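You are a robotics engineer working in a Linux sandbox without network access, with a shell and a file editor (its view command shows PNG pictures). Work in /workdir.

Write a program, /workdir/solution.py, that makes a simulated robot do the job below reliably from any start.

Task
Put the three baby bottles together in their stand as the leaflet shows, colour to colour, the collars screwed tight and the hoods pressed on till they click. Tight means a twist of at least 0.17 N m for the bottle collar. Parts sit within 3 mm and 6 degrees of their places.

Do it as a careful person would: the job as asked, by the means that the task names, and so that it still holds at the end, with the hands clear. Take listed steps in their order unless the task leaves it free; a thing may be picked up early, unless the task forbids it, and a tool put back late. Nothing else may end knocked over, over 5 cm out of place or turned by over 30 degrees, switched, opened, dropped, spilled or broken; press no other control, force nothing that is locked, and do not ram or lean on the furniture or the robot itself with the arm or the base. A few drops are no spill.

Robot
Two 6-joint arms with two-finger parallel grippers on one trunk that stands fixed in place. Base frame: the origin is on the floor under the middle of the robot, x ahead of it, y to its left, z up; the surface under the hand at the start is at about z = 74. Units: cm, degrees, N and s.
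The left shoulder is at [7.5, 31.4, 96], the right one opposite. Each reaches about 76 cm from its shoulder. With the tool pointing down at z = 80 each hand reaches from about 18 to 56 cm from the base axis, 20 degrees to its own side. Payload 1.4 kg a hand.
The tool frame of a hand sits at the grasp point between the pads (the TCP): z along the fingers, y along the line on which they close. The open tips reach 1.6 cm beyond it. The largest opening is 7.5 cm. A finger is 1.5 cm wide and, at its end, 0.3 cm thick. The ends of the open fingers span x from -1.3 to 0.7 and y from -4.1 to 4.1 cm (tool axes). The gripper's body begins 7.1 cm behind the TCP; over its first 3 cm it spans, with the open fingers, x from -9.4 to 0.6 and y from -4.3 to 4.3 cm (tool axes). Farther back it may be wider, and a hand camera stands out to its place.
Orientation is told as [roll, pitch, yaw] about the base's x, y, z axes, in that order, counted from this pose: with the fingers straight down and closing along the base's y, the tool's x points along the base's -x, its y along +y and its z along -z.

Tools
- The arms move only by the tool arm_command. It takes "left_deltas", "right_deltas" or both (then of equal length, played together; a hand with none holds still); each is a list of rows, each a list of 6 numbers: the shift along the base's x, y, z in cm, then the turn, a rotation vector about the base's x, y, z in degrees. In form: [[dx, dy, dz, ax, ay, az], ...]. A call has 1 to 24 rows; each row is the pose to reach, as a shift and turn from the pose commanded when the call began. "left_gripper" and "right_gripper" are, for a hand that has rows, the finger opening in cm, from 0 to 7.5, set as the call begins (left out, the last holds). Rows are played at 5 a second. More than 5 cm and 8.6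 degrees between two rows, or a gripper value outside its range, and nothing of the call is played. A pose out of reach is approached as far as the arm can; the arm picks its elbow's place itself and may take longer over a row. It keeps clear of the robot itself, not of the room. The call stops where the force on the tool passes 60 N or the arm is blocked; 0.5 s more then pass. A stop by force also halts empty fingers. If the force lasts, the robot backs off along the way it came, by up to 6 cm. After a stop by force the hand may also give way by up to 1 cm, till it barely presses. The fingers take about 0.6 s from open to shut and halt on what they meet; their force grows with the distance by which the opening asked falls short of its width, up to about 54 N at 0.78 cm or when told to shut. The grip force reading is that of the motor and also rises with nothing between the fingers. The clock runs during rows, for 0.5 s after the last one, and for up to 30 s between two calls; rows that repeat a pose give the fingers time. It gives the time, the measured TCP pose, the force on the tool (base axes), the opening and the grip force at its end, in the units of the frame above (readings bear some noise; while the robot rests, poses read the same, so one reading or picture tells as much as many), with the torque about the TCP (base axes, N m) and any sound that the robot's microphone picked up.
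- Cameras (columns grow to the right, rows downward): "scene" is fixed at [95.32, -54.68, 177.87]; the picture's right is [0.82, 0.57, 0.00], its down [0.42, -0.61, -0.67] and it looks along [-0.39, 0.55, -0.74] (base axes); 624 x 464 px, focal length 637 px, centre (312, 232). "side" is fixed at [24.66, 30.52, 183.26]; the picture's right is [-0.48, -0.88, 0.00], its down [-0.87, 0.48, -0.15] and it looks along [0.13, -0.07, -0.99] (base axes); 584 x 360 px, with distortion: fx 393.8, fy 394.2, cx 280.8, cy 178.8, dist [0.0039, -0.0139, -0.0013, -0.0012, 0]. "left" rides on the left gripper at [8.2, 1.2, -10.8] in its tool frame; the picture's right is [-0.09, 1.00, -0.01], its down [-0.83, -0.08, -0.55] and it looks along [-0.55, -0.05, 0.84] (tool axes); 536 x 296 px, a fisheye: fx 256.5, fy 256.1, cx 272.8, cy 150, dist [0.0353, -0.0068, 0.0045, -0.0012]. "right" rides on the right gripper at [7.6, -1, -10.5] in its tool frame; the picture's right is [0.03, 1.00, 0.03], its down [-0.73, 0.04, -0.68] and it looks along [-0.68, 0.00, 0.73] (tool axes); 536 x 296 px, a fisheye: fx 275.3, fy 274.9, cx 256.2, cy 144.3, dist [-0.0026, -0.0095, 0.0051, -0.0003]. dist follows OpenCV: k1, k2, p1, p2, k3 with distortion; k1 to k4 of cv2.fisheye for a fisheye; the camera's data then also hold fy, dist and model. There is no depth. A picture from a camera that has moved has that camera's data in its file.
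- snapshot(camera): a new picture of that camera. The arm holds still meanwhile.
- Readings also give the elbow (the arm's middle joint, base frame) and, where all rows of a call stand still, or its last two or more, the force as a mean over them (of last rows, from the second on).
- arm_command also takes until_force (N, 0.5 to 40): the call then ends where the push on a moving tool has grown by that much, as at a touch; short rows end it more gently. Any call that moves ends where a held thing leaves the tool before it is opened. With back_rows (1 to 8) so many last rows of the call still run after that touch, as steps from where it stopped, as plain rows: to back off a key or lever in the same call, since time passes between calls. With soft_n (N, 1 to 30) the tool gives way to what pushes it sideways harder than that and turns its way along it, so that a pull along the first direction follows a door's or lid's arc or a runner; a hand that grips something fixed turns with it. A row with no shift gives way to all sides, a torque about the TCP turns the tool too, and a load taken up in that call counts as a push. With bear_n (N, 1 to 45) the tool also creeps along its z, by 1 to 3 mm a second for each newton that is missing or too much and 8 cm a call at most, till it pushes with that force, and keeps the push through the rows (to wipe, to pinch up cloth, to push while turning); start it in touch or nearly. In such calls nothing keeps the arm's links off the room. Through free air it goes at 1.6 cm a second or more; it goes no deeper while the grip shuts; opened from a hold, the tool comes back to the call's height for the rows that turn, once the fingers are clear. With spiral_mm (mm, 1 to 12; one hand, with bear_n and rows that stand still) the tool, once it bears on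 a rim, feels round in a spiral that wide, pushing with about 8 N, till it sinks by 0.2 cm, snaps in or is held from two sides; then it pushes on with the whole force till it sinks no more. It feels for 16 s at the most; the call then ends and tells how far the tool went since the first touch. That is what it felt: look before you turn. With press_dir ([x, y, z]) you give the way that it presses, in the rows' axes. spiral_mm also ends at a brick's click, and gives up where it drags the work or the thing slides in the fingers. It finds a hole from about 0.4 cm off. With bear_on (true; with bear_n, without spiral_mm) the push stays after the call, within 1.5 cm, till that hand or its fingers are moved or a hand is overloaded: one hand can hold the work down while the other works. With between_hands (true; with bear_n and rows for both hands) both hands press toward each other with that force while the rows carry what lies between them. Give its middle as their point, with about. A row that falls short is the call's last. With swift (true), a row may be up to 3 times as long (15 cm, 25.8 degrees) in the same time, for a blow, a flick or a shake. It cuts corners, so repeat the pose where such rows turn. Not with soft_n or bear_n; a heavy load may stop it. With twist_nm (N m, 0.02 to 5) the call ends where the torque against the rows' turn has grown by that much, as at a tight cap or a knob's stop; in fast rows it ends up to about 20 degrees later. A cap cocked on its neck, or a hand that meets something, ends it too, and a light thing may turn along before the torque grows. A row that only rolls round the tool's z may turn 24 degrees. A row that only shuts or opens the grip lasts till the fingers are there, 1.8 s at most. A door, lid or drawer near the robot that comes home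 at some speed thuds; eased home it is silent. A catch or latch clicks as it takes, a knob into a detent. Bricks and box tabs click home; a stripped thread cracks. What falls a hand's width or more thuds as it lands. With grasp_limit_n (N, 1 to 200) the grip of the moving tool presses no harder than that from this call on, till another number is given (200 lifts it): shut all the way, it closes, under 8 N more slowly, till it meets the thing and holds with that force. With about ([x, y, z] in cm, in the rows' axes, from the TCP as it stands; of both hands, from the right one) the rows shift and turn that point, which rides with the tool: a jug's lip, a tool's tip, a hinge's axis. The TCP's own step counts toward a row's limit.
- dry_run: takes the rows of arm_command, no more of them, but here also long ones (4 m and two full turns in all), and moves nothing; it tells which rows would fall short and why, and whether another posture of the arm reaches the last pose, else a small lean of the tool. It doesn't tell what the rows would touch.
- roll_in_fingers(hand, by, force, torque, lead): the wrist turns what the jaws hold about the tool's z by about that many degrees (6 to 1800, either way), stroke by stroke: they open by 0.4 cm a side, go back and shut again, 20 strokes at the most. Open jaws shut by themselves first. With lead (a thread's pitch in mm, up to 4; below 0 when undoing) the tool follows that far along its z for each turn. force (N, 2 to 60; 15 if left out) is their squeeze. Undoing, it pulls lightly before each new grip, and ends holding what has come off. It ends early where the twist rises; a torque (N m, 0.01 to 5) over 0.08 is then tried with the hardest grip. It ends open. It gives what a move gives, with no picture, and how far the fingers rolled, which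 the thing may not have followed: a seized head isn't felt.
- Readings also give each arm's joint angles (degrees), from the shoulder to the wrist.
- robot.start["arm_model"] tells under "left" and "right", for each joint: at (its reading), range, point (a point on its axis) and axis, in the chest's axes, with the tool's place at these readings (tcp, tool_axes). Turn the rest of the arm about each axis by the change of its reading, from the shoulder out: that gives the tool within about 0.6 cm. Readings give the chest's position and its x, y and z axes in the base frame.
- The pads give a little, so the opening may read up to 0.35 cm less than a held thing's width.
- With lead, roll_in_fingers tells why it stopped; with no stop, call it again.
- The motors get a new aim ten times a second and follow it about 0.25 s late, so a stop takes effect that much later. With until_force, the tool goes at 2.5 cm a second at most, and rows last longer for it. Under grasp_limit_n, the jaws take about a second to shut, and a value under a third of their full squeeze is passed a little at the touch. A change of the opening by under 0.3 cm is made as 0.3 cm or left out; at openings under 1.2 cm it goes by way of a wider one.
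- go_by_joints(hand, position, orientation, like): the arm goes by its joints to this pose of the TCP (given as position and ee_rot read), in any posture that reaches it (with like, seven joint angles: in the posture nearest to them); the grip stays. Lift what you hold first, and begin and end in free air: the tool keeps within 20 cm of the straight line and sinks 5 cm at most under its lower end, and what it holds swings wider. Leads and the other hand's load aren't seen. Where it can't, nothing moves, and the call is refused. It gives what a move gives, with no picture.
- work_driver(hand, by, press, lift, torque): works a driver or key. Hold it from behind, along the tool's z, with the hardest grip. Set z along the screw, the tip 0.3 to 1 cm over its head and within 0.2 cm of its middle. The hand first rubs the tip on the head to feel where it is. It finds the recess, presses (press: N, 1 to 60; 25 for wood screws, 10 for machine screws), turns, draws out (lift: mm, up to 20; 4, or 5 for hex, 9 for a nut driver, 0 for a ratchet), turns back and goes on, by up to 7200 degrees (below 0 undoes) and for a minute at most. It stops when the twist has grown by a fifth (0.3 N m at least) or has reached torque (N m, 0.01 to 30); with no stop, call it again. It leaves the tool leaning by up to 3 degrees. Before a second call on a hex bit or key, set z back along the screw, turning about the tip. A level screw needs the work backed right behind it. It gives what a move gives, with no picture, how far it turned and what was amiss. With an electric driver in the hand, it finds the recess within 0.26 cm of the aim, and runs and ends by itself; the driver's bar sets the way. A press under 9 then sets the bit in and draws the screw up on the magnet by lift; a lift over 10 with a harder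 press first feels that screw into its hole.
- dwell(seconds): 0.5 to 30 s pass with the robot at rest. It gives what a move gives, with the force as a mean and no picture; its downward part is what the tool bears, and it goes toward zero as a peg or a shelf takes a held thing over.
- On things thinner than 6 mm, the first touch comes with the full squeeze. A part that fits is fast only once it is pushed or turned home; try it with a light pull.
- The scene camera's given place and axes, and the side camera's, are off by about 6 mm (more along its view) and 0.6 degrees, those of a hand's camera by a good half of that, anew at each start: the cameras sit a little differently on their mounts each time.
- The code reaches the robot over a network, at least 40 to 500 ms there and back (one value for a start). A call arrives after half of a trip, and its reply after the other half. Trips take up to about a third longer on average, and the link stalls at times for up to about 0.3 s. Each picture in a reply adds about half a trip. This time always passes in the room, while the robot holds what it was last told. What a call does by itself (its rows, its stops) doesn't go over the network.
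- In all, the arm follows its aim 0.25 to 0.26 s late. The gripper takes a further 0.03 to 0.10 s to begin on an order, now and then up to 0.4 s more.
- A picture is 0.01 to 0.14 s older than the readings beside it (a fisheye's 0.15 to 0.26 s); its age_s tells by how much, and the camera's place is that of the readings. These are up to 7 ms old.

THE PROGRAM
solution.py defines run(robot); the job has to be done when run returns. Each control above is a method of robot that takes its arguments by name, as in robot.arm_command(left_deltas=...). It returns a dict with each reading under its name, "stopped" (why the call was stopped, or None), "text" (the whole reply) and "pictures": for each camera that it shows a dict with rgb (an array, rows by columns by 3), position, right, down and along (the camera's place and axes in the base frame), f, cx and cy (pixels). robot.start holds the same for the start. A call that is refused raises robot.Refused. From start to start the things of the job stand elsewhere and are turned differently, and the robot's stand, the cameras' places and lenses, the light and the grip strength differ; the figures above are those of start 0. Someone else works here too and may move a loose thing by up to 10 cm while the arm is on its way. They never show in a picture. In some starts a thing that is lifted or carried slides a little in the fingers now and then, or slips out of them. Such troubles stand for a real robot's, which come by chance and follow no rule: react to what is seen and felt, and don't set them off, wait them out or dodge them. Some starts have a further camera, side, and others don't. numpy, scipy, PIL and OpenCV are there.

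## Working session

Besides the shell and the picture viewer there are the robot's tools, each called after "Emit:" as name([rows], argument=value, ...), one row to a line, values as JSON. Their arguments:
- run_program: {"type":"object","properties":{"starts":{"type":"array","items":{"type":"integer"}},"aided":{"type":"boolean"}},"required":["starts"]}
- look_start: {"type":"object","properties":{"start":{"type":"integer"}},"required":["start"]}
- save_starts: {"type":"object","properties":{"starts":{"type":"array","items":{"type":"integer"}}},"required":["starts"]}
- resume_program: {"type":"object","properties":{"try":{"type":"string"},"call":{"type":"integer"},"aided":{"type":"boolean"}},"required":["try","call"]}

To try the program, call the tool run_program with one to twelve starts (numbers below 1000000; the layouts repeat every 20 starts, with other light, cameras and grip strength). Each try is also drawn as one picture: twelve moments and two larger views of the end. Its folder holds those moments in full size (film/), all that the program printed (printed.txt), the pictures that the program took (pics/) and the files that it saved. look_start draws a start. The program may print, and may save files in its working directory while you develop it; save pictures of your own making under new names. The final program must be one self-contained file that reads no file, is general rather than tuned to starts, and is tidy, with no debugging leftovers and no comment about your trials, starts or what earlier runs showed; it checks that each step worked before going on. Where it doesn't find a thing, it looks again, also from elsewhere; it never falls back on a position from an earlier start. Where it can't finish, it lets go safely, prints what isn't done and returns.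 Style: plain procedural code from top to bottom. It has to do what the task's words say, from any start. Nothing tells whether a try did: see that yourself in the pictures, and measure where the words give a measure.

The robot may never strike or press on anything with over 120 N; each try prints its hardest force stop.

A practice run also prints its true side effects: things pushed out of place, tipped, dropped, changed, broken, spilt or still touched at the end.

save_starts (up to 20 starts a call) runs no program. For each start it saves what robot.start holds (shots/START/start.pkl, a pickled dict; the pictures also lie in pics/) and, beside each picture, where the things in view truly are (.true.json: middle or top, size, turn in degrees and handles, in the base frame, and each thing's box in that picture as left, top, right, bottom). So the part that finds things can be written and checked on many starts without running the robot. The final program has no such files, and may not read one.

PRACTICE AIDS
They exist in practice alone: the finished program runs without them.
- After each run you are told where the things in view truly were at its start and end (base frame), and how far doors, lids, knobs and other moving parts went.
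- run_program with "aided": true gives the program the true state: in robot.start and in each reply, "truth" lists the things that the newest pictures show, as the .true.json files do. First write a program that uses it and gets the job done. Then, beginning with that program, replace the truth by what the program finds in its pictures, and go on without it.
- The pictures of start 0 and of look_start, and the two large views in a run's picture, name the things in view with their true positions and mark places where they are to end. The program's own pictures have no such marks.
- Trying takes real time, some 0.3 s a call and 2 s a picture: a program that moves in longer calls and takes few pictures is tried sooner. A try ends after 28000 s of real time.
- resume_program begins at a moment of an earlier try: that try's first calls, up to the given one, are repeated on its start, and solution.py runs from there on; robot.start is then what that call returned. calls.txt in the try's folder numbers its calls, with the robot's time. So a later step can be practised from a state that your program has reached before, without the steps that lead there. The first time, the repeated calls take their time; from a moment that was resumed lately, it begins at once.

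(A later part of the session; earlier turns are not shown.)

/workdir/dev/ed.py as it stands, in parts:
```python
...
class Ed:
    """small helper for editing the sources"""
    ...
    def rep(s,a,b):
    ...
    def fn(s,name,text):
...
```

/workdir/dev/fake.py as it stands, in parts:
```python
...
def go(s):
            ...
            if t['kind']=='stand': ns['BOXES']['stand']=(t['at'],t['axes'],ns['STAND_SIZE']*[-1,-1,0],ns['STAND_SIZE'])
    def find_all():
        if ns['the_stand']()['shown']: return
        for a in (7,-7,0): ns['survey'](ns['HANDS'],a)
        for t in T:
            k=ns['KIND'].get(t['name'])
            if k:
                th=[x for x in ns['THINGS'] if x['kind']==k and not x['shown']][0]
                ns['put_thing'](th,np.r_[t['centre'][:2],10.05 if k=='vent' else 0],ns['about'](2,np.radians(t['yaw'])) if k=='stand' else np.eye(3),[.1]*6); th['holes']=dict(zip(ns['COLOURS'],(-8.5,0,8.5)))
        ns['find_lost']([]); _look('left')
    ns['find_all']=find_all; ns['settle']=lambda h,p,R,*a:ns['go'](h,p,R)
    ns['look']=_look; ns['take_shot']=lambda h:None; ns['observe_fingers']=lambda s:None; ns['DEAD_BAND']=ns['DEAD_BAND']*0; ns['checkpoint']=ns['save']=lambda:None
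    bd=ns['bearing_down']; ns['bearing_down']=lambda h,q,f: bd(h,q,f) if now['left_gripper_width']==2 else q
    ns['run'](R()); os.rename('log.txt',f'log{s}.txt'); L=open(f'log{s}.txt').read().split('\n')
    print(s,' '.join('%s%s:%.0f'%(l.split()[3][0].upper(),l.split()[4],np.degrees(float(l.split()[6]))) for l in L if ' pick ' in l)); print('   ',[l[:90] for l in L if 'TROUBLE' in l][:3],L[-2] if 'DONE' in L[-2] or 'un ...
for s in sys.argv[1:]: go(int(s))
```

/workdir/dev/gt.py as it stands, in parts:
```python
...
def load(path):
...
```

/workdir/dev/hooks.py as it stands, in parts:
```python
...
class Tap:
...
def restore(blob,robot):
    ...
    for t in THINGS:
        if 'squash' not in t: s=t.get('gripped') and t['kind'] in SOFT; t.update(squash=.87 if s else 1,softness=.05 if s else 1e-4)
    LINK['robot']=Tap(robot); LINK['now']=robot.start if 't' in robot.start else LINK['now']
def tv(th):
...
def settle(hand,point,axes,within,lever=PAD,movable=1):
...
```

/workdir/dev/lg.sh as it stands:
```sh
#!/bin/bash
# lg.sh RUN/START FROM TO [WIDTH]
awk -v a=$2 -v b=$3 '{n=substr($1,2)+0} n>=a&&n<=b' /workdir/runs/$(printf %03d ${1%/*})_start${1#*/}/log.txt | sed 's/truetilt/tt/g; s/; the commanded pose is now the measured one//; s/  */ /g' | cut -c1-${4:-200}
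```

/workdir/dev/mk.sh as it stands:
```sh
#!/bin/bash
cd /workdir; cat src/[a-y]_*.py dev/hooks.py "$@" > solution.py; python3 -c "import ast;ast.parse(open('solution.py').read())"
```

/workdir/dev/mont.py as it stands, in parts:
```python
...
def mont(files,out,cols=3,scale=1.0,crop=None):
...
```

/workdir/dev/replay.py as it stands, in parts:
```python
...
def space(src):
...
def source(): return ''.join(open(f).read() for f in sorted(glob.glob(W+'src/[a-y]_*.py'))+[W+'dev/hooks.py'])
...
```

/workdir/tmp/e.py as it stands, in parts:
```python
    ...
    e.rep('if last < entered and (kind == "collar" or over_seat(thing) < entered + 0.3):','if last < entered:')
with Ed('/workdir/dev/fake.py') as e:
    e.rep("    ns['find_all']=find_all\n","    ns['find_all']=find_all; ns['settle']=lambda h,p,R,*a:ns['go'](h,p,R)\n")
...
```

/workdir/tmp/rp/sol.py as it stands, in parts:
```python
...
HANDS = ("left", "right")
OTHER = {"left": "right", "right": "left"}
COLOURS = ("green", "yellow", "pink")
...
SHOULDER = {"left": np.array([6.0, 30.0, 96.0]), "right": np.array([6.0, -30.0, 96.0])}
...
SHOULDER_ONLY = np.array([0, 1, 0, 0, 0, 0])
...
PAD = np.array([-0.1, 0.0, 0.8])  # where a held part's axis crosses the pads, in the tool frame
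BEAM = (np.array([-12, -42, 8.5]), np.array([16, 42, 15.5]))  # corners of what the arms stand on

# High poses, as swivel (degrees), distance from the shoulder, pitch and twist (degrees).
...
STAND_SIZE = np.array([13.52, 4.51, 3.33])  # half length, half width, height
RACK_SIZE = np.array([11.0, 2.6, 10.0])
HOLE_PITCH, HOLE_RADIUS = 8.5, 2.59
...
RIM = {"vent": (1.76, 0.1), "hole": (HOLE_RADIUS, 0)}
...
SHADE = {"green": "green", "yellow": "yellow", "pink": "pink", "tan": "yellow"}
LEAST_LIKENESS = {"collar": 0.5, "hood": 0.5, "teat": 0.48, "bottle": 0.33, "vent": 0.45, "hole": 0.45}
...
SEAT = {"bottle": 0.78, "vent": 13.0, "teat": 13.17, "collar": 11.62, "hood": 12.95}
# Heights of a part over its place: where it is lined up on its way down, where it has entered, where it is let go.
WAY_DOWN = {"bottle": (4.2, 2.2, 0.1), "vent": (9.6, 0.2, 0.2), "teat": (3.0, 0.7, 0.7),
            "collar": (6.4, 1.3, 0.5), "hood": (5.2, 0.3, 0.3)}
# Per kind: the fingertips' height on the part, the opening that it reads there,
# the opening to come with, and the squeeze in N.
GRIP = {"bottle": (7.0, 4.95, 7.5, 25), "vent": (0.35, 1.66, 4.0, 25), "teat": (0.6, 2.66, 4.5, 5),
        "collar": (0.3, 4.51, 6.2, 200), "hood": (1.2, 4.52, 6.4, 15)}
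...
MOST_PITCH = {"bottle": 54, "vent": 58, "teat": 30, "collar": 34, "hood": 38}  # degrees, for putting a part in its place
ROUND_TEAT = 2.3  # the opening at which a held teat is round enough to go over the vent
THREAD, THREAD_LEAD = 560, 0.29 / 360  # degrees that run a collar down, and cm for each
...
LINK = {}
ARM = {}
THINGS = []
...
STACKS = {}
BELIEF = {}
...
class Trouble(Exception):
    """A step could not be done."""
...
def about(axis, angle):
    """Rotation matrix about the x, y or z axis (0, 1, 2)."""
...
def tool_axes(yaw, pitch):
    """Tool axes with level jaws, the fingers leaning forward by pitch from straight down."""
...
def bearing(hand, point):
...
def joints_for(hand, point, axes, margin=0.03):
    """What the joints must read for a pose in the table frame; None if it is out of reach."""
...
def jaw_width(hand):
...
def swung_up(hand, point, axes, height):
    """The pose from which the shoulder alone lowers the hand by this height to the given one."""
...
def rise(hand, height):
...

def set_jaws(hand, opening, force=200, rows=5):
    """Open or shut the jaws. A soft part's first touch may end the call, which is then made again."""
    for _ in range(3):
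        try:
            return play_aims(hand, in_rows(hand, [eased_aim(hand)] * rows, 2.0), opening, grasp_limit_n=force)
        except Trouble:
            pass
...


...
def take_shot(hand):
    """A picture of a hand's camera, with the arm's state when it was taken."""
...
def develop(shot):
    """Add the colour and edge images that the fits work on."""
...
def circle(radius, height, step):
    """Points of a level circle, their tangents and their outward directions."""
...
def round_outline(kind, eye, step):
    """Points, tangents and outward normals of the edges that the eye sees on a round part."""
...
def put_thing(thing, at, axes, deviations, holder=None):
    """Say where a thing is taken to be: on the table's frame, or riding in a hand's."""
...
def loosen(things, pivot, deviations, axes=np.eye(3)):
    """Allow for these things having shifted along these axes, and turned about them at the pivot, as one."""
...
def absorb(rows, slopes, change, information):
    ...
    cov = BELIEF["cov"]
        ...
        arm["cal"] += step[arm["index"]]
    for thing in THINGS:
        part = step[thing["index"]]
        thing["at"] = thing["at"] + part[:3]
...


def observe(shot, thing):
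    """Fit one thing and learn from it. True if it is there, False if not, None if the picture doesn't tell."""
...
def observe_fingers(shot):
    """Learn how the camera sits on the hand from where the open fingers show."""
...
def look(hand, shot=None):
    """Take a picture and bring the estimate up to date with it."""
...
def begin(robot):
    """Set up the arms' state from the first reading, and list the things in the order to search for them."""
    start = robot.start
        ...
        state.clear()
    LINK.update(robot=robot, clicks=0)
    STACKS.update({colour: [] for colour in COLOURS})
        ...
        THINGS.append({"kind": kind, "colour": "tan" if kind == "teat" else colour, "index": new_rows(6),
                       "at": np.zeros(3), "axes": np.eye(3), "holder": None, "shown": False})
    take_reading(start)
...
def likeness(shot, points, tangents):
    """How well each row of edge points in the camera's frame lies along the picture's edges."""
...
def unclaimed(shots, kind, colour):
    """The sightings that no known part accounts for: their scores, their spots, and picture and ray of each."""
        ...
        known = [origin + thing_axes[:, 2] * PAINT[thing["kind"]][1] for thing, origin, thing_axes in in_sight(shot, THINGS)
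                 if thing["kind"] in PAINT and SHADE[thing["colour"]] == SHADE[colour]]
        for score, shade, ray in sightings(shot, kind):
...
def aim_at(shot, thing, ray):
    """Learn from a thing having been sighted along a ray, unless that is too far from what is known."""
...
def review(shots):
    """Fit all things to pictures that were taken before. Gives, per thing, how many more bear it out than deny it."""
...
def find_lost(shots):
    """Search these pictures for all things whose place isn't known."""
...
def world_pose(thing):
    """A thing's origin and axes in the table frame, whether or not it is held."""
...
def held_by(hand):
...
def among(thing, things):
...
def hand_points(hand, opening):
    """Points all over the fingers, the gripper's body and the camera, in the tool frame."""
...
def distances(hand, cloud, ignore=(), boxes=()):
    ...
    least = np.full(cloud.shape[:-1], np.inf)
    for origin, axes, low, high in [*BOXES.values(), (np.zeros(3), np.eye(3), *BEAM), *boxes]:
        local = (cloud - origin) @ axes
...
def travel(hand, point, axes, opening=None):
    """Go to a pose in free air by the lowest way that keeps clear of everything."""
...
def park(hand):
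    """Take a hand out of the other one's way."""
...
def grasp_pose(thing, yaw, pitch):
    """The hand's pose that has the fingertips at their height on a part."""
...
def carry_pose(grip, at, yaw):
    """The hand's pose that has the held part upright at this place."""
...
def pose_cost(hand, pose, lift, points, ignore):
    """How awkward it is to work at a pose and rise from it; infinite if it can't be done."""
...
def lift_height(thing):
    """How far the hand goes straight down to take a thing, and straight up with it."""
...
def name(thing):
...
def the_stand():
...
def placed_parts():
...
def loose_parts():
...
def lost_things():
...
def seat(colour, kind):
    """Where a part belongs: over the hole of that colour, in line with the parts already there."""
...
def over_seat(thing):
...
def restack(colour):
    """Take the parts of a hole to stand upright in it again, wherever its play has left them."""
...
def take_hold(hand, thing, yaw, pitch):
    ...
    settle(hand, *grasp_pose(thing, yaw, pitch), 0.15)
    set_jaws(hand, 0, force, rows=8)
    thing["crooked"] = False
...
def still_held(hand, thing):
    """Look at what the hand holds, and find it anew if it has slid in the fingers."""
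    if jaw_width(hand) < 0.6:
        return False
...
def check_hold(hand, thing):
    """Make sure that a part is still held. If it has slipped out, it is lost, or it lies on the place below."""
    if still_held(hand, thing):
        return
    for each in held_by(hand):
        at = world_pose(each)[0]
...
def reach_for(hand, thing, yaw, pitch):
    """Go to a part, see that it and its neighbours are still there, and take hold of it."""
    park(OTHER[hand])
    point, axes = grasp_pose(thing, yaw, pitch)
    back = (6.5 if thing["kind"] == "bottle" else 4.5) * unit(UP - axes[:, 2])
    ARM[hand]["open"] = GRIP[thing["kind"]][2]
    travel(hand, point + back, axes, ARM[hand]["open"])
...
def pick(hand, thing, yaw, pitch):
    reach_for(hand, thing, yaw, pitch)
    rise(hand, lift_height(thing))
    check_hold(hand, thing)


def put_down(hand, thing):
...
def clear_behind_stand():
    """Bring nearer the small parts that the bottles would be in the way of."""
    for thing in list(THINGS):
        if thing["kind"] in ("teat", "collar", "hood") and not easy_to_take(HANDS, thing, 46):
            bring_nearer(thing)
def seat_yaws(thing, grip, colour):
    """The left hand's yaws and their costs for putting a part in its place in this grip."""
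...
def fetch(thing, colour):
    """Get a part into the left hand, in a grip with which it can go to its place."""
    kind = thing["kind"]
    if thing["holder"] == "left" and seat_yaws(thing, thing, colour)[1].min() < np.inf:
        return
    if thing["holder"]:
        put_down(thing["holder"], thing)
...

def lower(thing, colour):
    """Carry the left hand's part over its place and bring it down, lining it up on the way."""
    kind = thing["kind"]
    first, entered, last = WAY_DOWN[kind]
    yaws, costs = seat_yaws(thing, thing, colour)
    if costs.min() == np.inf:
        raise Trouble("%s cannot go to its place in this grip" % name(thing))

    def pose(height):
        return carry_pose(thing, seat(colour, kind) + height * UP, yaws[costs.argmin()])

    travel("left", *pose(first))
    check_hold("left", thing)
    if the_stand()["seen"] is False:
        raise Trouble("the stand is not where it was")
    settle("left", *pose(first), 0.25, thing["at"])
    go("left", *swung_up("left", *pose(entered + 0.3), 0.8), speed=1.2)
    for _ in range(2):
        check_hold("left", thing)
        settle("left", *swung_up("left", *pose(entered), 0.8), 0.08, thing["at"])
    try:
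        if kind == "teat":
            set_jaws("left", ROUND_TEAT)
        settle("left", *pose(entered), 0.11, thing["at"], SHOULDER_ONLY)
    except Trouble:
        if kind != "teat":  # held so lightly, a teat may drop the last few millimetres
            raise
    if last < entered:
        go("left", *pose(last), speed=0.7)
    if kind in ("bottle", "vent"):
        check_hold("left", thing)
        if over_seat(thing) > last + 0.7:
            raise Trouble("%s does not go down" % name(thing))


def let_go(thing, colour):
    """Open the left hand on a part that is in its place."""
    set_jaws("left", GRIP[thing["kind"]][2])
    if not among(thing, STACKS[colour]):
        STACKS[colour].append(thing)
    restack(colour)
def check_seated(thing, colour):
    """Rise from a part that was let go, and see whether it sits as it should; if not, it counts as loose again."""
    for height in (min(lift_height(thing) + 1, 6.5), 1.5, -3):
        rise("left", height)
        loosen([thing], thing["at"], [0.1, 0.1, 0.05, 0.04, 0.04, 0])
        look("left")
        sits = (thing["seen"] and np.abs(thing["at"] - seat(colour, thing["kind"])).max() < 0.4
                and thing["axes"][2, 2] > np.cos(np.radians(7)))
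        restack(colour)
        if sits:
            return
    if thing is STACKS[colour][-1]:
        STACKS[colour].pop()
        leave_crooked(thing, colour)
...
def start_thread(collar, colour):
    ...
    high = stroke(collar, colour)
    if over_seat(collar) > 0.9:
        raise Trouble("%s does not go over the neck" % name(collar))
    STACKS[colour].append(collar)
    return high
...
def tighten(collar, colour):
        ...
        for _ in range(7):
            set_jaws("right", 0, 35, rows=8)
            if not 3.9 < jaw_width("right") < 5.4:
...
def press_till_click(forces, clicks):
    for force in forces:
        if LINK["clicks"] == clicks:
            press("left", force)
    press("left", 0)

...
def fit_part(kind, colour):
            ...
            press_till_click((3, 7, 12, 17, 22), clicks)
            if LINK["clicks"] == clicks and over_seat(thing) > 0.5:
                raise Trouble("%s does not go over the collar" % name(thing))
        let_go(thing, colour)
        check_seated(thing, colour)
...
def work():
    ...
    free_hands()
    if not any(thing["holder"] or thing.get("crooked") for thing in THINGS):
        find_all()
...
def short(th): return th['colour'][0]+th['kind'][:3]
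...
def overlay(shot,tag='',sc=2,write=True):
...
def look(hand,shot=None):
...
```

```bash
cd /workdir && python3 - <<'EOF'
import sys; sys.path.insert(0,'dev')
from ed import Ed
with Ed('a_head') as e:
    a=e.s.index('# High poses'); b=e.s.index('# What makes the true hand')
    e.s=e.s[:a]+'''# High poses, as swivel (degrees), distance from the shoulder, pitch and twist (degrees), and height if not the usual.
PARK = {"left": (35, 26, 5, 0, 26.5), "right": (-25, 26, 5, 0, 26.5)}
SURVEY = {"left": [(40, 19, 20, -20), (62, 22, -3, 0), (50, 34, 10, 20), (30, 28, 0, -20), (24, 37, 5, -20),
                   (20, 19, -5, -20), (10, 28, 20, -20), (0, 37, 15, -20), (0, 17, 20, 0), (-10, 28, 0, 20),
                   (-20, 37, 5, 20), (-30, 45, 15, -20), (-30, 28, 25, 20), (-20, 19, 22, 20)],
          "right": [(10, 25, 22, 20), (20, 17, 15, 0), (20, 37, 10, 20), (40, 28, 5, -20), (40, 20, 20, -20)]}

'''+e.s[b:]
    a=e.s.index('# For the search'); b=e.s.index('SHADE =')
    e.s=e.s[:a]+'''# For the search: the part of the table to go through, the heights of what doesn't stand on the table itself,
# and the circles (radius, height) that show each kind's colour.
WORK_AREA = np.array([[16, -42], [76, 82]])
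REST = {"vent": RACK_SIZE[2] + 0.05, "hole": STAND_SIZE[2]}
PAINT = {"collar": (2.1, 1.7), "hood": (2.0, 4.0), "teat": (1.0, 2.0), "bottle": (2.56, 7.95), "vent": (0.89, 0.6),
         "hole": (0, 0)}
'''+e.s[b:]
    e.rep('{"collar": 0.5, "hood": 0.5, "teat": 0.48, "bottle": 0.33, "vent": 0.45, "hole": 0.45}','{"collar": 0.45, "hood": 0.45, "teat": 0.43, "bottle": 0.28, "vent": 0.36, "hole": 0.45}')
with Ed('f_plan') as e:
    e.fn('high_pose','''
def high_pose(hand, swivel, reach, pitch, twist, height=23):
    point = SHOULDER[hand] * [1, 1, 0] + about(2, np.radians(swivel)) @ [reach, 0, height]
    return point, tool_axes(*np.radians([swivel + twist, pitch]))
''')
with Ed('e_find') as e:
    e.rep('(a < -10) &','(a < -7) &')
    e.rep('(b > 20) &','(b > 17) &')
    e.rep('''circle(*RIM[kind], step) if kind in RIM else round_outline(kind, eye, step)
            scores = likeness(shot, (points - eye) @ spins, tangents @ spins)''','''circle(HOLE_RADIUS, 0, step) if kind == "hole" else round_outline(kind, eye, step)
            above = points[:, 2] > -0.1
            scores = likeness(shot, (points[above] - eye) @ spins, tangents[above] @ spins)''')
    e.rep('LEAST_LIKENESS[thing["kind"]] - 0.1','LEAST_LIKENESS[thing["kind"]] - 0.05')
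    e.fn('locate','''
def tally(things):
    return np.array([{True: 1, False: -1, None: 0}[thing["seen"]] for thing in things])


def copy_estimate():
    return copy.deepcopy([BELIEF, *ARM.values(), *THINGS])


def restore_estimate(saved):
    for state, values in zip([BELIEF, *ARM.values(), *THINGS], copy.deepcopy(saved)):
        state.update(values)


def locate(thing, shots):
    """Try a part at the spots where most sightings agree, and put it where most pictures bear it out."""
    scores, spots, sources = unclaimed(shots, thing["kind"], thing["colour"])
    near = np.linalg.norm(spots[:, None] - spots, axis=2) < 3
    weights = (scores - LEAST_LIKENESS[thing["kind"]]) ** 2
    support = near @ weights + weights
    before = copy_estimate()
    most, chosen = 1, before
    for _ in range(6):
        if not support.any() or most > 4:
            break
        best = support.argmax()
        support[near[best]] = 0
        put_thing(thing, spots[best], np.eye(3), [4, 4, 0.1 if thing["kind"] == "vent" else 0.01, 0.002, 0.002, 0])
        for k in sorted(np.flatnonzero(scores > scores[best] - 0.15), key=lambda k: np.linalg.norm(spots[k] - spots[best])):
            aim_at(sources[k][0], thing, sources[k][1])
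        aimed, votes = copy_estimate(), sum(VOTE[observe(shot, thing)] for shot in shots)
        if votes > most:
            most, chosen = votes, aimed
        restore_estimate(before)
    restore_estimate(chosen)
''')
    e.fn('tally','')
    e.rep('[{True: 1, False: -1, None: 0}[thing["seen"]] for thing in THINGS]','[VOTE[thing["seen"]] for thing in THINGS]')
with Ed('a_head') as e:
    e.rep('import itertools','import copy\nimport itertools')
    e.rep('BLUR = 0.3','VOTE = {True: 1, None: 0, False: -1}  # a picture bears a thing out, doesn\'t tell, or denies it\nBLUR = 0.3')
EOF
cat > dev/det.py <<'EOF'
import sys,time; sys.path.insert(0,'/workdir/dev')
from replay import *
import multiprocessing as mp
cv2.setNumThreads(1)
def one(a):
    ns=space(source()); globals().update(ns); rv=ns['review']; re_=ns['restore_estimate']; t0=time.process_time()
    st,shots,A,Th,B=pickle.load(open(W+'tmp/sv/%s.pkl'%a,'rb')); V=[]; U={}
    ns['review']=lambda s:(V.append(rv(s)),V[-1])[1]
    err=lambda t:min(np.linalg.norm((t['at']-u['at'])[:2]) for u in Th if (u['kind'],u['colour'])==(t['kind'],t['colour']))
    def restore(x):
        f=sys._getframe(1).f_locals
        if f['thing']['shown']: U.setdefault(id(f['thing']),[]).append('%s%d'%('T' if err(f['thing'])<4 else 'F',f['votes']))
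        re_(x)
    ns['restore_estimate']=restore
    begin(type('R',(),{'start':st})())
    for s in shots[:2]: observe_fingers(develop(s))
    shots=[develop(s) for s in shots[2:]]; find_lost(shots)
    e=[err(t) if t['shown'] else 99 for t in THINGS]
    if len(sys.argv)==2: mont([overlay(look(s['hand'],s),sc=1,write=False) for s in shots[:9]],W+'tmp/m.jpg',3)
    return ' '.join([a,'%.0fs max %.1f'%(time.process_time()-t0,max(e)),*['%s e%.1f v%d %s;'%(short(t),x,v,','.join(U.get(id(t),[]))) for t,x,v in zip(THINGS,e,V[-1]) if x>2 or v<4 or len(U.get(id(t),[0]))!=1],''.join(c[0] for c in sorted(COLOURS,key=lambda c:seat(c,'bottle')[1])) if the_stand()['shown'] else ''])
print(*mp.Pool(2).map(one,sys.argv[1:] or sorted(f[:-4] for f in os.listdir(W+'tmp/sv')),1),sep='\n')
EOF
export OMP_NUM_THREADS=1; python3 dev/det.py
```

```text
12 32s max 1.7 gven e1.2 v3 T3; pyg
13 36s max 1.0 pyg
15 38s max 0.6 pyg
16 31s max 0.6 gven e0.5 v3 T5; pyg
17 32s max 1.1 yven e0.5 v7 F-3,F-5,F-7,F-6,T5; pyg
18 31s max 0.8 pyg
19 33s max 0.7 pyg
22 33s max 0.7 pyg
26 33s max 0.3 pyg
28 29s max 1.1 pyg
```

```bash
cd /workdir && for s in 12 13 15 16 18 26 28; do grep -A8 "lower gbot" runs/028_start$s/log.txt | grep look | head -3 | grep -o "tsta:[X?0-9]*\|$" | tr '\n' ' '; echo -n "| "; done; echo; bash dev/lg.sh 28/13 672 683 170; bash dev/lg.sh 28/28 957 964 170;  bash dev/lg.sh 28/28 788 800 190; python3 dev/calls.py 28/28 793 797
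```

```text
tsta:98 tsta:94 tsta:98 | tsta:99 tsta:99 tsta:100 | tsta:100 tsta:100 tsta:99 | tsta:99 tsta:99 tsta:100 | tsta:100 tsta:100 tsta:100 | tsta:99 tsta:99 tsta:100 | tsta:90 tsta:93 tsta:98 | 
[673 868] settle 0.11 2 [ 0.3 -0.17 0.86] [-0.1 0.03 0.05]
[675 869] look l ycol:94 pcol:93 phoo:100 ttea:71 ttea:78 pbot:95 | pcol at [48.45 13.03 11.77] tilt 0.8 err [-0.74 -0.07 0.02] tt 0 inhand [ 1. -0. 1.98] 38.3
[675 869] -> pbot at [48.36 13.05 0.97] tilt 0.5 err [-0.79 -0.06 0.07] tt 0 inhand [ 7.64 0.04 10.5 ] 37.9 seat [48.7 13.05 0.78] left tcp [48.04 13.09 13.95] F [-0.9, 0
[676 871] check_seated pbot pink 
[678 873] look l pcol:98 phoo:100 ttea:76 ttea:91
[680 874] look l pcol:98 phoo:100 ttea:89 ttea:92
[682 875] look l ycol:100 pcol:100 phoo:100 ttea:75 ttea:88
[682 875] TROUBLE the pink bottle does not sit in its place pbot at [48.64 13.02 0.78] tilt 0.0 err [-0.56 -0.08 -0.02] tt 0
[682 875] NOTE Trying again: the pink bottle does not sit in its place.
[957 1391] check_seated pbot pink 
[959 1393] look l pcol:98 yhoo:100 phoo:100 ttea:85 ttea:87 ttea:100
[961 1395] look l pcol:86 yhoo:100 phoo:98 ttea:87 ttea:94
[963 1396] look l ycol:96 pcol:96 ghoo:100 yhoo:100 phoo:100 ttea:80 ttea:82
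[963 1396] TROUBLE the pink bottle does not sit in its place pbot at [48.17 13.78 0.78] tilt 0.0 err [-0.53 -0.62 -0.02] tt 0
[963 1396] NOTE Trying again: the pink bottle does not sit in its place.
[790 1153] settle 0.08 4 [-0.38 -0.03 -0.11] [-0.01 -0.05 -0.06]
[791 1153] look l gcol:98 ycol:78 ghoo:100 yhoo:100 phoo:100 ttea:72 ttea:88 ttea:92 gbot:88 ybot:87 pbot:88 | ycol at [48.95 22.21 14.59] tilt 1.5 err [-0.32 -0.39 0.04] tt 1 inhand [0.01 0
[793 1156] settle 0.11 2 [ 0.32 -0.03 0.75] [-0.02 0.01 -0.26]
[795 1157] look l gcol:94 ycol:79 ghoo:100 yhoo:100 phoo:100 ttea:74 ttea:85 ttea:91 gbot:93 ybot:91 pbot:91 | ycol at [48.8 22.19 13.07] tilt 2.2 err [-0.36 -0.41 0.02] tt 0 inhand [0.01 0.
[795 1157] TROUBLE the yellow bottle does not go down ybot at [48.94 22.14 2.21] tilt 0.5 err [-0.3 -0.44 0.01] tt 0 inhand [ 0.59 -0.02 12.6 ] 3.4
[795 1157] NOTE Trying again: the yellow bottle does not go down.
[796 1157] look l gcol:95 ycol:82 ghoo:100 yhoo:100 phoo:100 ttea:74 ttea:85 ttea:91 gbot:87 ybot:86 pbot:89 | ycol at [48.79 22.19 13.09] tilt 2.4 err [-0.37 -0.41 0.03] tt 0 inhand [0.02 0
[796 1157] SLID True 0.82->0.88 [-0.06 0.01 -0.11] -5.4 ycol at [48.84 22.19 13.2 ] tilt 3.1 err [-0.41 -0.39 0.14] tt 0 inhand [-0.03 0.01 1.64] 0.8
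[796 1157] fit_part bottle yellow real 1485 cpu 69
[796 1157] lower ybot yellow 
[798 1162] look l ycol:91 ttea:67 ttea:80 ybot:?38 | ycol at [48.75 22.26 14.96] tilt 3.3 err [-0.22 -0.29 0.31] tt 5 inhand [-0.02 0.01 1.62] 1.0
[798 1162] SLID True 0.38->0.90 [0.81 0.04 0.09] 3.9 ybot at [48.49 23.07 4.04] tilt 4.4 err [-0.27 -0.48 0.12] tt 5 inhand [ 0.44 -0.04 12.57] 2.4
[799 1164] settle 0.25 1 [-0.38 0.9 -0.94] [-0.29 -0.09 -0. ]
793 1155.9 arm l left_del=1x[ 0.01 -0.05 -0.48 -0.03  0.41 -0.03] | p [49.08, 22.44, 89.69] F [1.9, -1.6, 0.6] M [0.04, 0.02, 0.03] w 4.36 g 54.8  
794 1157.2 arm l left_del=3x[-0.14 -0.25 -2.09  0.4  -0.21  0.21] | p [49.05, 22.3, 89.1] F [8.5, -1.1, 10.1] M [-0.17, 0.1, -0.03] w 4.36 g 55.3  
795 snapshot {'camera': 'left'}
796 snapshot {'camera': 'left'}
797 1162.2 arm l left_del=13x[ -0.05   0.12   4.8    6.32   5.42 -75.4 ] | p [48.98, 22.28, 91.06] F [2.7, -0.7, -1.4] M [-0.06, -0.02, 0.05] w 4.36 g 55.5  
```

```bash
cd /workdir && python3 - <<'EOF'
import sys; sys.path.insert(0,'dev')
from ed import Ed
with Ed('a_head') as e:
    e.rep('''BEAM = (np.array([-12, -42, 8.5]), np.array([16, 42, 15.5]))  # corners of what the arms stand on
''','''# Opposite corners of the beam that the arms stand on, and of their two columns.
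BODY = np.array([[[-12, -42, 8.5], [16, 42, 15.5]], [[0, 23.5, 15], [13.3, 36.5, 27]], [[0, -36.5, 15], [13.3, -23.5, 27]]])
''')
    e.rep('"bottle": (7.0, 4.95, 7.5, 25), "vent": (0.35, 1.66, 4.0, 25)','"bottle": (7.0, 4.95, 7.5, 25), "vent": (0.35, 1.75, 4.0, 6)')
    e.rep('''# Heights of a part over its place: where it is lined up on its way down, where it has entered, where it is let go.
WAY_DOWN = {"bottle": (4.2, 2.2, 0.1), "vent": (9.6, 0.2, 0.2), "teat": (3.0, 0.7, 0.7),
            "collar": (6.4, 1.3, 0.5), "hood": (5.2, 0.3, 0.3)}
''','''# Heights of a part over its place: where it is lined up on its way down, where it has entered, where it is let go.
WAY_DOWN = {"bottle": (4.2, 2.2, 0.1), "vent": (9.6, 0.2, 0.2), "teat": (3.0, 0.7, 0.7),
            "collar": (6.4, 1.3, 0.5), "hood": (5.2, 0.3, 0.3)}
STUCK = {"bottle": 1.8, "vent": 0.9, "collar": 0.9, "hood": 0.5}  # a part that stays higher than this has met a rim
ASIDE = (0, 0, 0.14, -0.14, 0.28, -0.28)  # how far ahead of its place a part is aimed, attempt by attempt
''')
with Ed('c_move') as e:
    e.rep('def set_jaws(hand, opening, force=200, rows=5):','def set_jaws(hand, opening, force=200):')
    e.rep('''    for _ in range(3):
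        try:
            return play_aims''','''    rows = 5 if opening else 8 if force >= 8 else 14
    for _ in range(3):
        try:
            return play_aims''')
with Ed('d_see') as e:
    e.rep('"holder": None, "shown": False})','"holder": None, "shown": False,\n                       "grasp_yaws": [], "seat_yaws": []})')
    e.rep('LINK.update(robot=robot, clicks=0)','LINK.update(robot=robot, clicks=0, surveys=0)')
with Ed('e_find') as e:
    e.rep('for _ in range(6):','for _ in range(12):')
    e.rep('if thing["kind"] in PAINT and SHADE[thing["colour"]] == SHADE[colour]]','if thing["kind"] in PAINT and (kind == "hole" or SHADE[thing["colour"]] == SHADE[colour])]')
with Ed('f_plan') as e:
    e.rep('(np.zeros(3), np.eye(3), *BEAM), *boxes]','*((np.zeros(3), np.eye(3), *box) for box in BODY), *boxes]')
    e.fn('grasps','''
def tried(yaws, earlier):
    """A cost on the yaws that lie near those of earlier attempts."""
    return sum(np.exp(-((yaws - yaw) / 0.35) ** 2) for yaw in earlier)


def grasps(hand, thing, most_pitch, ignore=()):
    """The ways to take a thing: for each pitch the cost, the best yaw and that pitch."""
    points = hand_points(hand, GRIP[thing["kind"]][2])
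    yaws = bearing(hand, thing["at"]) + np.radians(np.arange(-105, 106, 15))
    found = []
    for pitch in np.radians(np.arange(-10, most_pitch + 1, 4)):
        costs = np.array([pose_cost(hand, grasp_pose(thing, yaw, pitch), lift_height(thing), points, [thing, *ignore])
                          for yaw in yaws]) + tried(yaws, thing["grasp_yaws"])
        if costs.min() < np.inf:
            found.append((costs.min() + 5 * abs(pitch - np.radians(10)) + 3 * (pitch < 0.1), yaws[costs.argmin()], pitch))
    return found
''')
with Ed('g_work') as e:
    e.rep('set_jaws(hand, 0, force, rows=8)','set_jaws(hand, 0, force)')
    e.rep('set_jaws("right", 0, 35, rows=8)','set_jaws("right", 0, 35)')
    e.rep('''    if still_held(hand, thing):
        return
    for each''','''    if still_held(hand, thing) or jaw_width(hand) > EMPTY:
        return
    for each''')
    e.rep('if jaw_width(hand) < 0.6:','if jaw_width(hand) < EMPTY:')
    e.rep('''    park(OTHER[hand])
    point, axes = grasp_pose(thing, yaw, pitch)
''','''    park(OTHER[hand])
    thing["grasp_yaws"].append(yaw)
    point, axes = grasp_pose(thing, yaw, pitch)
''')
    e.rep('''    rise(hand, lift_height(thing))
    check_hold(hand, thing)
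''','''    rise(hand, lift_height(thing))
    check_hold(hand, thing)
    thing["grasp_yaws"] = []
''')
    e.rep('''    kind = thing["kind"]
    if thing["holder"] == "left" and''','''    kind = thing["kind"]
    if not thing["shown"]:
        raise Trouble("%s cannot be found" % name(thing))
    if thing["holder"] == "left" and''')
    e.fn('lower','''
def lower(thing, colour):
    """Carry the left hand's part over its place and bring it down, lining it up on the way."""
    kind = thing["kind"]
    first, entered, last = WAY_DOWN[kind]
    yaws, costs = seat_yaws(thing, thing, colour)
    if costs.min() == np.inf:
        raise Trouble("%s cannot go to its place in this grip" % name(thing))
    yaw = yaws[np.argmin(costs + 0.6 * tried(yaws, thing["seat_yaws"]))]
    ahead = ASIDE[len(thing["seat_yaws"]) % len(ASIDE)]
    thing["seat_yaws"].append(yaw)

    def pose(height):
        return carry_pose(thing, seat(colour, kind) + about(2, yaw) @ [ahead, 0, height], yaw)

    if kind != "bottle":
        restack(colour)
    travel("left", *pose(first))
    check_hold("left", thing)
    if not placed_parts() and the_stand()["match"] < 0.7 and len(thing["seat_yaws"]) < 3:
        the_stand()["shown"] = False
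        raise Trouble("the stand is not where it was")
    settle("left", *pose(first), 0.25, thing["at"])
    go("left", *swung_up("left", *pose(entered + 0.3), 0.8), speed=1.2)
    for count in range(4):
        check_hold("left", thing)
        point, axes = swung_up("left", *pose(entered), 0.8)
        if count and np.linalg.norm((point + axes @ thing["at"] - world_pose(thing)[0]) * [1, 1, 0.5]) < 0.12:
            break
        settle("left", point, axes, 0.08, thing["at"])
    try:
        if kind == "teat":
            set_jaws("left", ROUND_TEAT)
        settle("left", *pose(entered), 0.11, thing["at"], SHOULDER_ONLY)
    except Trouble:
        if kind != "teat":  # held so lightly, a teat may drop the last few millimetres
            raise
    if last < entered:
        go("left", *pose(last), speed=0.7)
    if kind in ("bottle", "vent"):
        check_hold("left", thing)
        check_down(thing)


def check_down(thing):
    """If the left hand's part has met a rim on its way down, take it up again."""
    if over_seat(thing) > STUCK[thing["kind"]]:
        rise("left", WAY_DOWN[thing["kind"]][0] - over_seat(thing))
        raise Trouble("%s does not go down" % name(thing))
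''')
    e.rep('''        if sits:
            return
''','''        if sits:
            thing["seat_yaws"] = []
            return
''')
    e.rep('''    for height in (min(lift_height(thing) + 1, 6.5), 1.5, -3):
        rise("left", height)
        loosen([thing], thing["at"], [0.1, 0.1, 0.05, 0.04, 0.04, 0])
        look("left")
        sits = (thing["seen"] and np.abs(thing["at"] - seat(colour, thing["kind"])).max() < 0.4
                and thing["axes"][2, 2] > np.cos(np.radians(7)))
''','''    top = STACKS[colour][-1]
    for height in (min(lift_height(thing) + 1, 6.5), 1.5, -3):
        rise("left", height)
        loosen([top], top["at"], [0.1, 0.1, 0.05, 0.04, 0.04, 0])
        look("left")
        sits = (top["seen"] and np.abs(top["at"] - seat(colour, top["kind"])).max() < 0.4
                and top["axes"][2, 2] > np.cos(np.radians(7)))
''')
    e.rep('if thing is STACKS[colour][-1]:','if thing is top:')
    e.rep('''    if over_seat(collar) > 0.9:
        raise Trouble("%s does not go over the neck" % name(collar))
''','''    check_down(collar)
''')
    e.rep('''for thing in list(THINGS):
        if thing["kind"] in ("teat", "collar", "hood") and not''','''for thing in THINGS:
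        if thing["shown"] and thing["kind"] in ("teat", "collar", "hood") and not''')
with Ed('a_head') as e:
    e.rep('ROUND_TEAT = ','EMPTY = 0.6  # jaws that shut to less than this hold nothing\nROUND_TEAT = ')
with Ed('h_job') as e:
    e.fn('survey','''
def survey():
    """Pictures of the table from the high poses of both hands, swung a little differently each time."""
    aside = (0, 7, -7, 3, -3, 10, -10)[LINK["surveys"] % 7]
    LINK["surveys"] += 1
    shots = []
    for hand in HANDS:
        park(OTHER[hand])
        for swivel, *rest in SURVEY[hand]:
            pose = high_pose(hand, swivel + aside, *rest)
            if joints_for(hand, *pose) is not None:
                travel(hand, *pose, None if held_by(hand) else 7.5)
                shots.append(take_shot(hand))
    return shots
''')
    e.fn('find_all','''
def find_all():
    """Look over the table till the place of every thing is known, three times at the most."""
    if not placed_parts():
        the_stand()["shown"] = False
    for _ in range(3):
        shots = survey()
        for thing, votes in zip(THINGS, review(shots)):
            if votes <= 0 and among(thing, loose_parts()) and not thing["holder"]:
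                thing["shown"] = False
        find_lost(shots)
        if not lost_things():
            return
    if not the_stand()["shown"]:
        raise Trouble("the stand cannot be found")
''')
    e.rep('''            if LINK["clicks"] == clicks and over_seat(thing) > 0.5:
                raise Trouble("%s does not go over the collar" % name(thing))
''','''            if LINK["clicks"] == clicks:
                check_down(thing)
''')
    e.rep('''    if not any(thing["holder"] or thing.get("crooked") for thing in THINGS):''','''    if not the_stand()["shown"] or not any(thing["holder"] or thing.get("crooked") for thing in THINGS):''')
with Ed('/workdir/dev/hooks.py') as e:
    e.rep("    LINK['robot']=Tap(robot);","    for t in THINGS: t.setdefault('grasp_yaws',[]); t.setdefault('seat_yaws',[])\n    LINK.setdefault('surveys',1); LINK['robot']=Tap(robot);")
with Ed('/workdir/dev/fake.py') as e:
    e.rep("for a in (7,-7,0): ns['survey'](ns['HANDS'],a)","ns['survey']()")
EOF
export OMP_NUM_THREADS=1 OPENBLAS_NUM_THREADS=1; bash dev/mk.sh dev/run_dev.py; (python3 dev/fake.py 28 12 17 > tmp/d1.txt 2>&1 & python3 dev/fake.py 19 22 3 > tmp/d2.txt 2>&1; wait); cat tmp/d1.txt tmp/d2.txt; python3 dev/shadow.py
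```

```text
28 
    [] [467 835] DONE real 12
12 Lgbot:10 Lgbot:10 Lybot:10 Lybot:10 Lpbot:10 Lpbot:10 Lgven:38 Lyven:42 Lgven:22 Lpven:38 Lyven:30 Lttea:10 Lpven:18 Lttea:14 Lttea:14 Lttea:22 Lttea:22 Lgcol:22 Lttea:22 Rgcol:10 Lgcol:18 Lycol:10 Lycol:22 Rpcol:10 Lpcol:10 Lpcol:10 Rghoo:26 Lghoo:38 Lghoo:18 Ryhoo:10 Lyhoo:10 Lyhoo:10 Lphoo:26 Lphoo:30
    [] [490 872] DONE real 15
17 Lphoo:34
    [] [479 850] DONE real 15
19 Lghoo:22 Lgbot:10 Lybot:6 Lgbot:10 Lpbot:10 Lybot:10 Lgven:38 Lpbot:10 Lyven:38 Lpven:38 Lgven:34 Lyven:42 Lttea:10 Lpven:38 Lttea:10 Lttea:26 Lttea:10 Lgcol:14 Lttea:10 Lttea:18 Lgcol:18 Lycol:10 Lycol:30 Lpcol:30 Lpcol:10 Lghoo:10 Ryhoo:30 Lghoo:10 Lyhoo:10 Lyhoo:14 Lphoo:30 Lphoo:38
    [] [472 835] DONE real 12
22 
    [] [484 864] DONE real 16
3 Lgbot:10 Lgbot:10 Lybot:10 Lybot:6 Lpbot:22 Lpbot:6 Lgven:50 Lgven:26 Lyven:34 Lpven:42 Lyven:14 Lttea:14 Lpven:10 Lttea:10 Lttea:22 Lttea:26 Lgcol:22 Lttea:10 Lttea:22 Lgcol:10 Lycol:30 Lycol:34 Lpcol:10 Lpcol:14 Rghoo:10 Lghoo:38 Lghoo:10 Lyhoo:34 Lyhoo:38 Lphoo:34
    [] [460 814] DONE real 15
bottle n 78 mean [-0.07  0.    0.03] rms [0.11 0.07 0.08] tilt 0.3 match [0.67 0.75 0.85] free [0.74 0.81 0.88] 28_13:116(0.29) 28_13:755(0.28) 28_15:55(0.28)
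vent   n 64 mean [ 0.08 -0.03  0.05] rms [0.16 0.08 0.08] tilt 0.8 match [0.69 0.77 0.89] free [0.   0.73 0.95] 28_12:174(0.44) 28_16:234(0.43) 28_12:173(0.41)
teat   n 55 mean [0.03 0.01 0.02] rms [0.12 0.08 0.1 ] tilt 1.0 match [0.74 0.82 0.93] free [0.5  0.78 0.9 ] 28_12:253(0.38) 28_12:255(0.36) 28_12:260(0.33)
collar n 42 mean [-0.02  0.    0.09] rms [0.11 0.07 0.12] tilt 0.5 match [0.88 0.92 0.98] free [0.88 0.9  0.96] 28_26:603(0.26) 28_26:608(0.23) 28_26:552(0.22)
hood   n 24 mean [-0.05 -0.    0.01] rms [0.07 0.06 0.06] tilt 0.6 match [0.77 0.88 0.95] free [0.88 0.95 1.  ] 28_15:711(0.15) 28_13:909(0.15) 28_28:1152(0.14)
stack  n 50 mean [-0.1  -0.03  0.07] rms [0.13 0.07 0.11] tilt 0.3 match [0.82 0.85 0.92] free [0. 0. 0.] 28_13:395(0.44) 28_13:402(0.27) 28_28:931(0.23)
28_12 314 SLID False 0.49->0.49 [0. 0. 0.] 0.0 ttea at [40.5  13.42 13.48] tilt 0.7 err [-7.1
28_13 244 SLID True 0.27->0.97 [0.08 0.   0.49] -0.8 ttea at [43.4  -1.62  3.67] tilt 0.5 err [-0.4
28_18 154 SLID True 0.83->0.87 [-0.01  0.01 -0.12] 3.1 gven at [41.48 35.49 22.77] tilt 2.4 err [-0.4
28_18 253 SLID True 0.55->0.89 [0.07 0.   0.23] 0.6 ttea at [42.92 27.26 15.84] tilt 0.8 err [0.02
```

```bash
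cd /workdir && cat > dev/sh3.py <<'EOF'
import pickle,numpy as np,sys
O=pickle.load(open('/workdir/tmp/shadow.pkl','rb')); np.set_printoptions(precision=2,suppress=True,linewidth=200)
for a in sys.argv[1:]:
    r,x,y=a.split(':')
    for o in O:
        if o['run']==r and int(x)<=o['n']<=int(y): print(*['%s=%.2f'%(k,v) if isinstance(v,float) else v for k,v in o.items()])
EOF
python3 dev/sh3.py 28_12:240:262 28_18:245:262 28_16:222:236 28_13:388:403
```

```text
28_12 240 teat free match=0.89 ez=-0.00 blur=0.21
28_12 245 teat free match=0.74 ez=0.06 blur=-0.66
28_12 249 teat take_hold match=0.89 ez=-0.09 tilt=0.58 0 w=2.38 pitch=18.68 sq=0.94 blur=-0.52
28_12 251 teat pick match=0.83 ez=-0.13 tilt=2.22 1 w=2.38 pitch=19.53 sq=0.96 blur=-0.38
28_12 253 teat lower match=0.69 ez=-0.07 tilt=0.65 1 w=2.38 pitch=19.73 sq=0.96 blur=-0.33 h=2.46 [ 0.34  0.17 -0.07]
28_12 255 teat lower match=0.74 ez=-0.17 tilt=0.46 2 w=2.38 pitch=19.89 sq=0.95 blur=-0.24 h=1.56 [ 0.34  0.11 -0.16]
28_12 260 teat lower match=0.74 ez=-0.14 tilt=1.37 1 w=2.38 pitch=20.29 sq=0.95 blur=-0.10 h=1.09 [ 0.32  0.07 -0.14]
28_18 245 teat free match=0.99 ez=0.01 blur=-0.02
28_18 249 teat take_hold match=0.98 ez=0.05 tilt=0.83 0 w=1.89 pitch=9.16 sq=0.73 blur=0.14
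28_18 251 teat pick match=1.00 ez=0.01 tilt=0.49 0 w=1.94 pitch=9.48 sq=0.77 blur=0.07
28_18 253 teat lower match=0.89 ez=0.04 tilt=0.81 1 w=1.63 pitch=10.06 sq=0.62 blur=0.02 h=2.67 [ 0.03 -0.07 -0.04]
28_18 257 teat lower match=0.94 ez=0.10 tilt=0.83 1 w=1.67 pitch=9.96 sq=0.65 blur=0.18 h=1.73 [ 0.05 -0.05  0.02]
28_16 222 vent take_hold match=0.88 ez=-0.21 tilt=0.11 0 w=1.66 pitch=17.86 sq=1.02 blur=0.05
28_16 224 vent pick match=0.71 ez=-0.18 tilt=0.40 0 w=1.66 pitch=17.89 sq=0.99 blur=-0.15
28_16 226 vent lower match=0.80 ez=0.04 tilt=0.69 1 w=1.66 pitch=17.85 sq=0.99 blur=0.05 h=9.14 [ 0.32 -0.22  0.03]
28_16 229 vent lower match=0.73 ez=-0.07 tilt=1.00 0 w=1.66 pitch=17.75 sq=0.99 blur=0.05 h=1.23 [ 0.39 -0.11 -0.08]
28_16 231 vent lower match=0.77 ez=0.01 tilt=1.57 1 w=1.66 pitch=17.61 sq=0.99 blur=0.08 h=0.91 [ 0.32 -0.1  -0.  ]
28_16 234 vent lower match=0.83 ez=-0.04 tilt=0.52 0 w=1.66 pitch=17.68 sq=1.00 blur=-0.09 h=0.16 [ 0.41 -0.14 -0.06]
28_13 395 stack lower match=0.90 ez=-0.07 tilt=0.41 1 w=4.40 pitch=19.66 sq=1.00 blur=-0.31 h=3.95 [-0.44 -0.01 -0.06]
28_13 400 stack lower match=0.89 ez=0.16 tilt=0.37 0 w=4.40 pitch=19.62 sq=1.00 blur=-0.29 h=3.08 [-0.07 -0.08  0.17]
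28_13 402 stack lower match=0.92 ez=0.16 tilt=0.89 1 w=4.40 pitch=19.66 sq=1.00 blur=-0.30 h=3.08 [-0.25 -0.09  0.17]
```

```bash
cd /workdir
bash dev/mk.sh dev/run_dev.py
```

```text
(no output)
```

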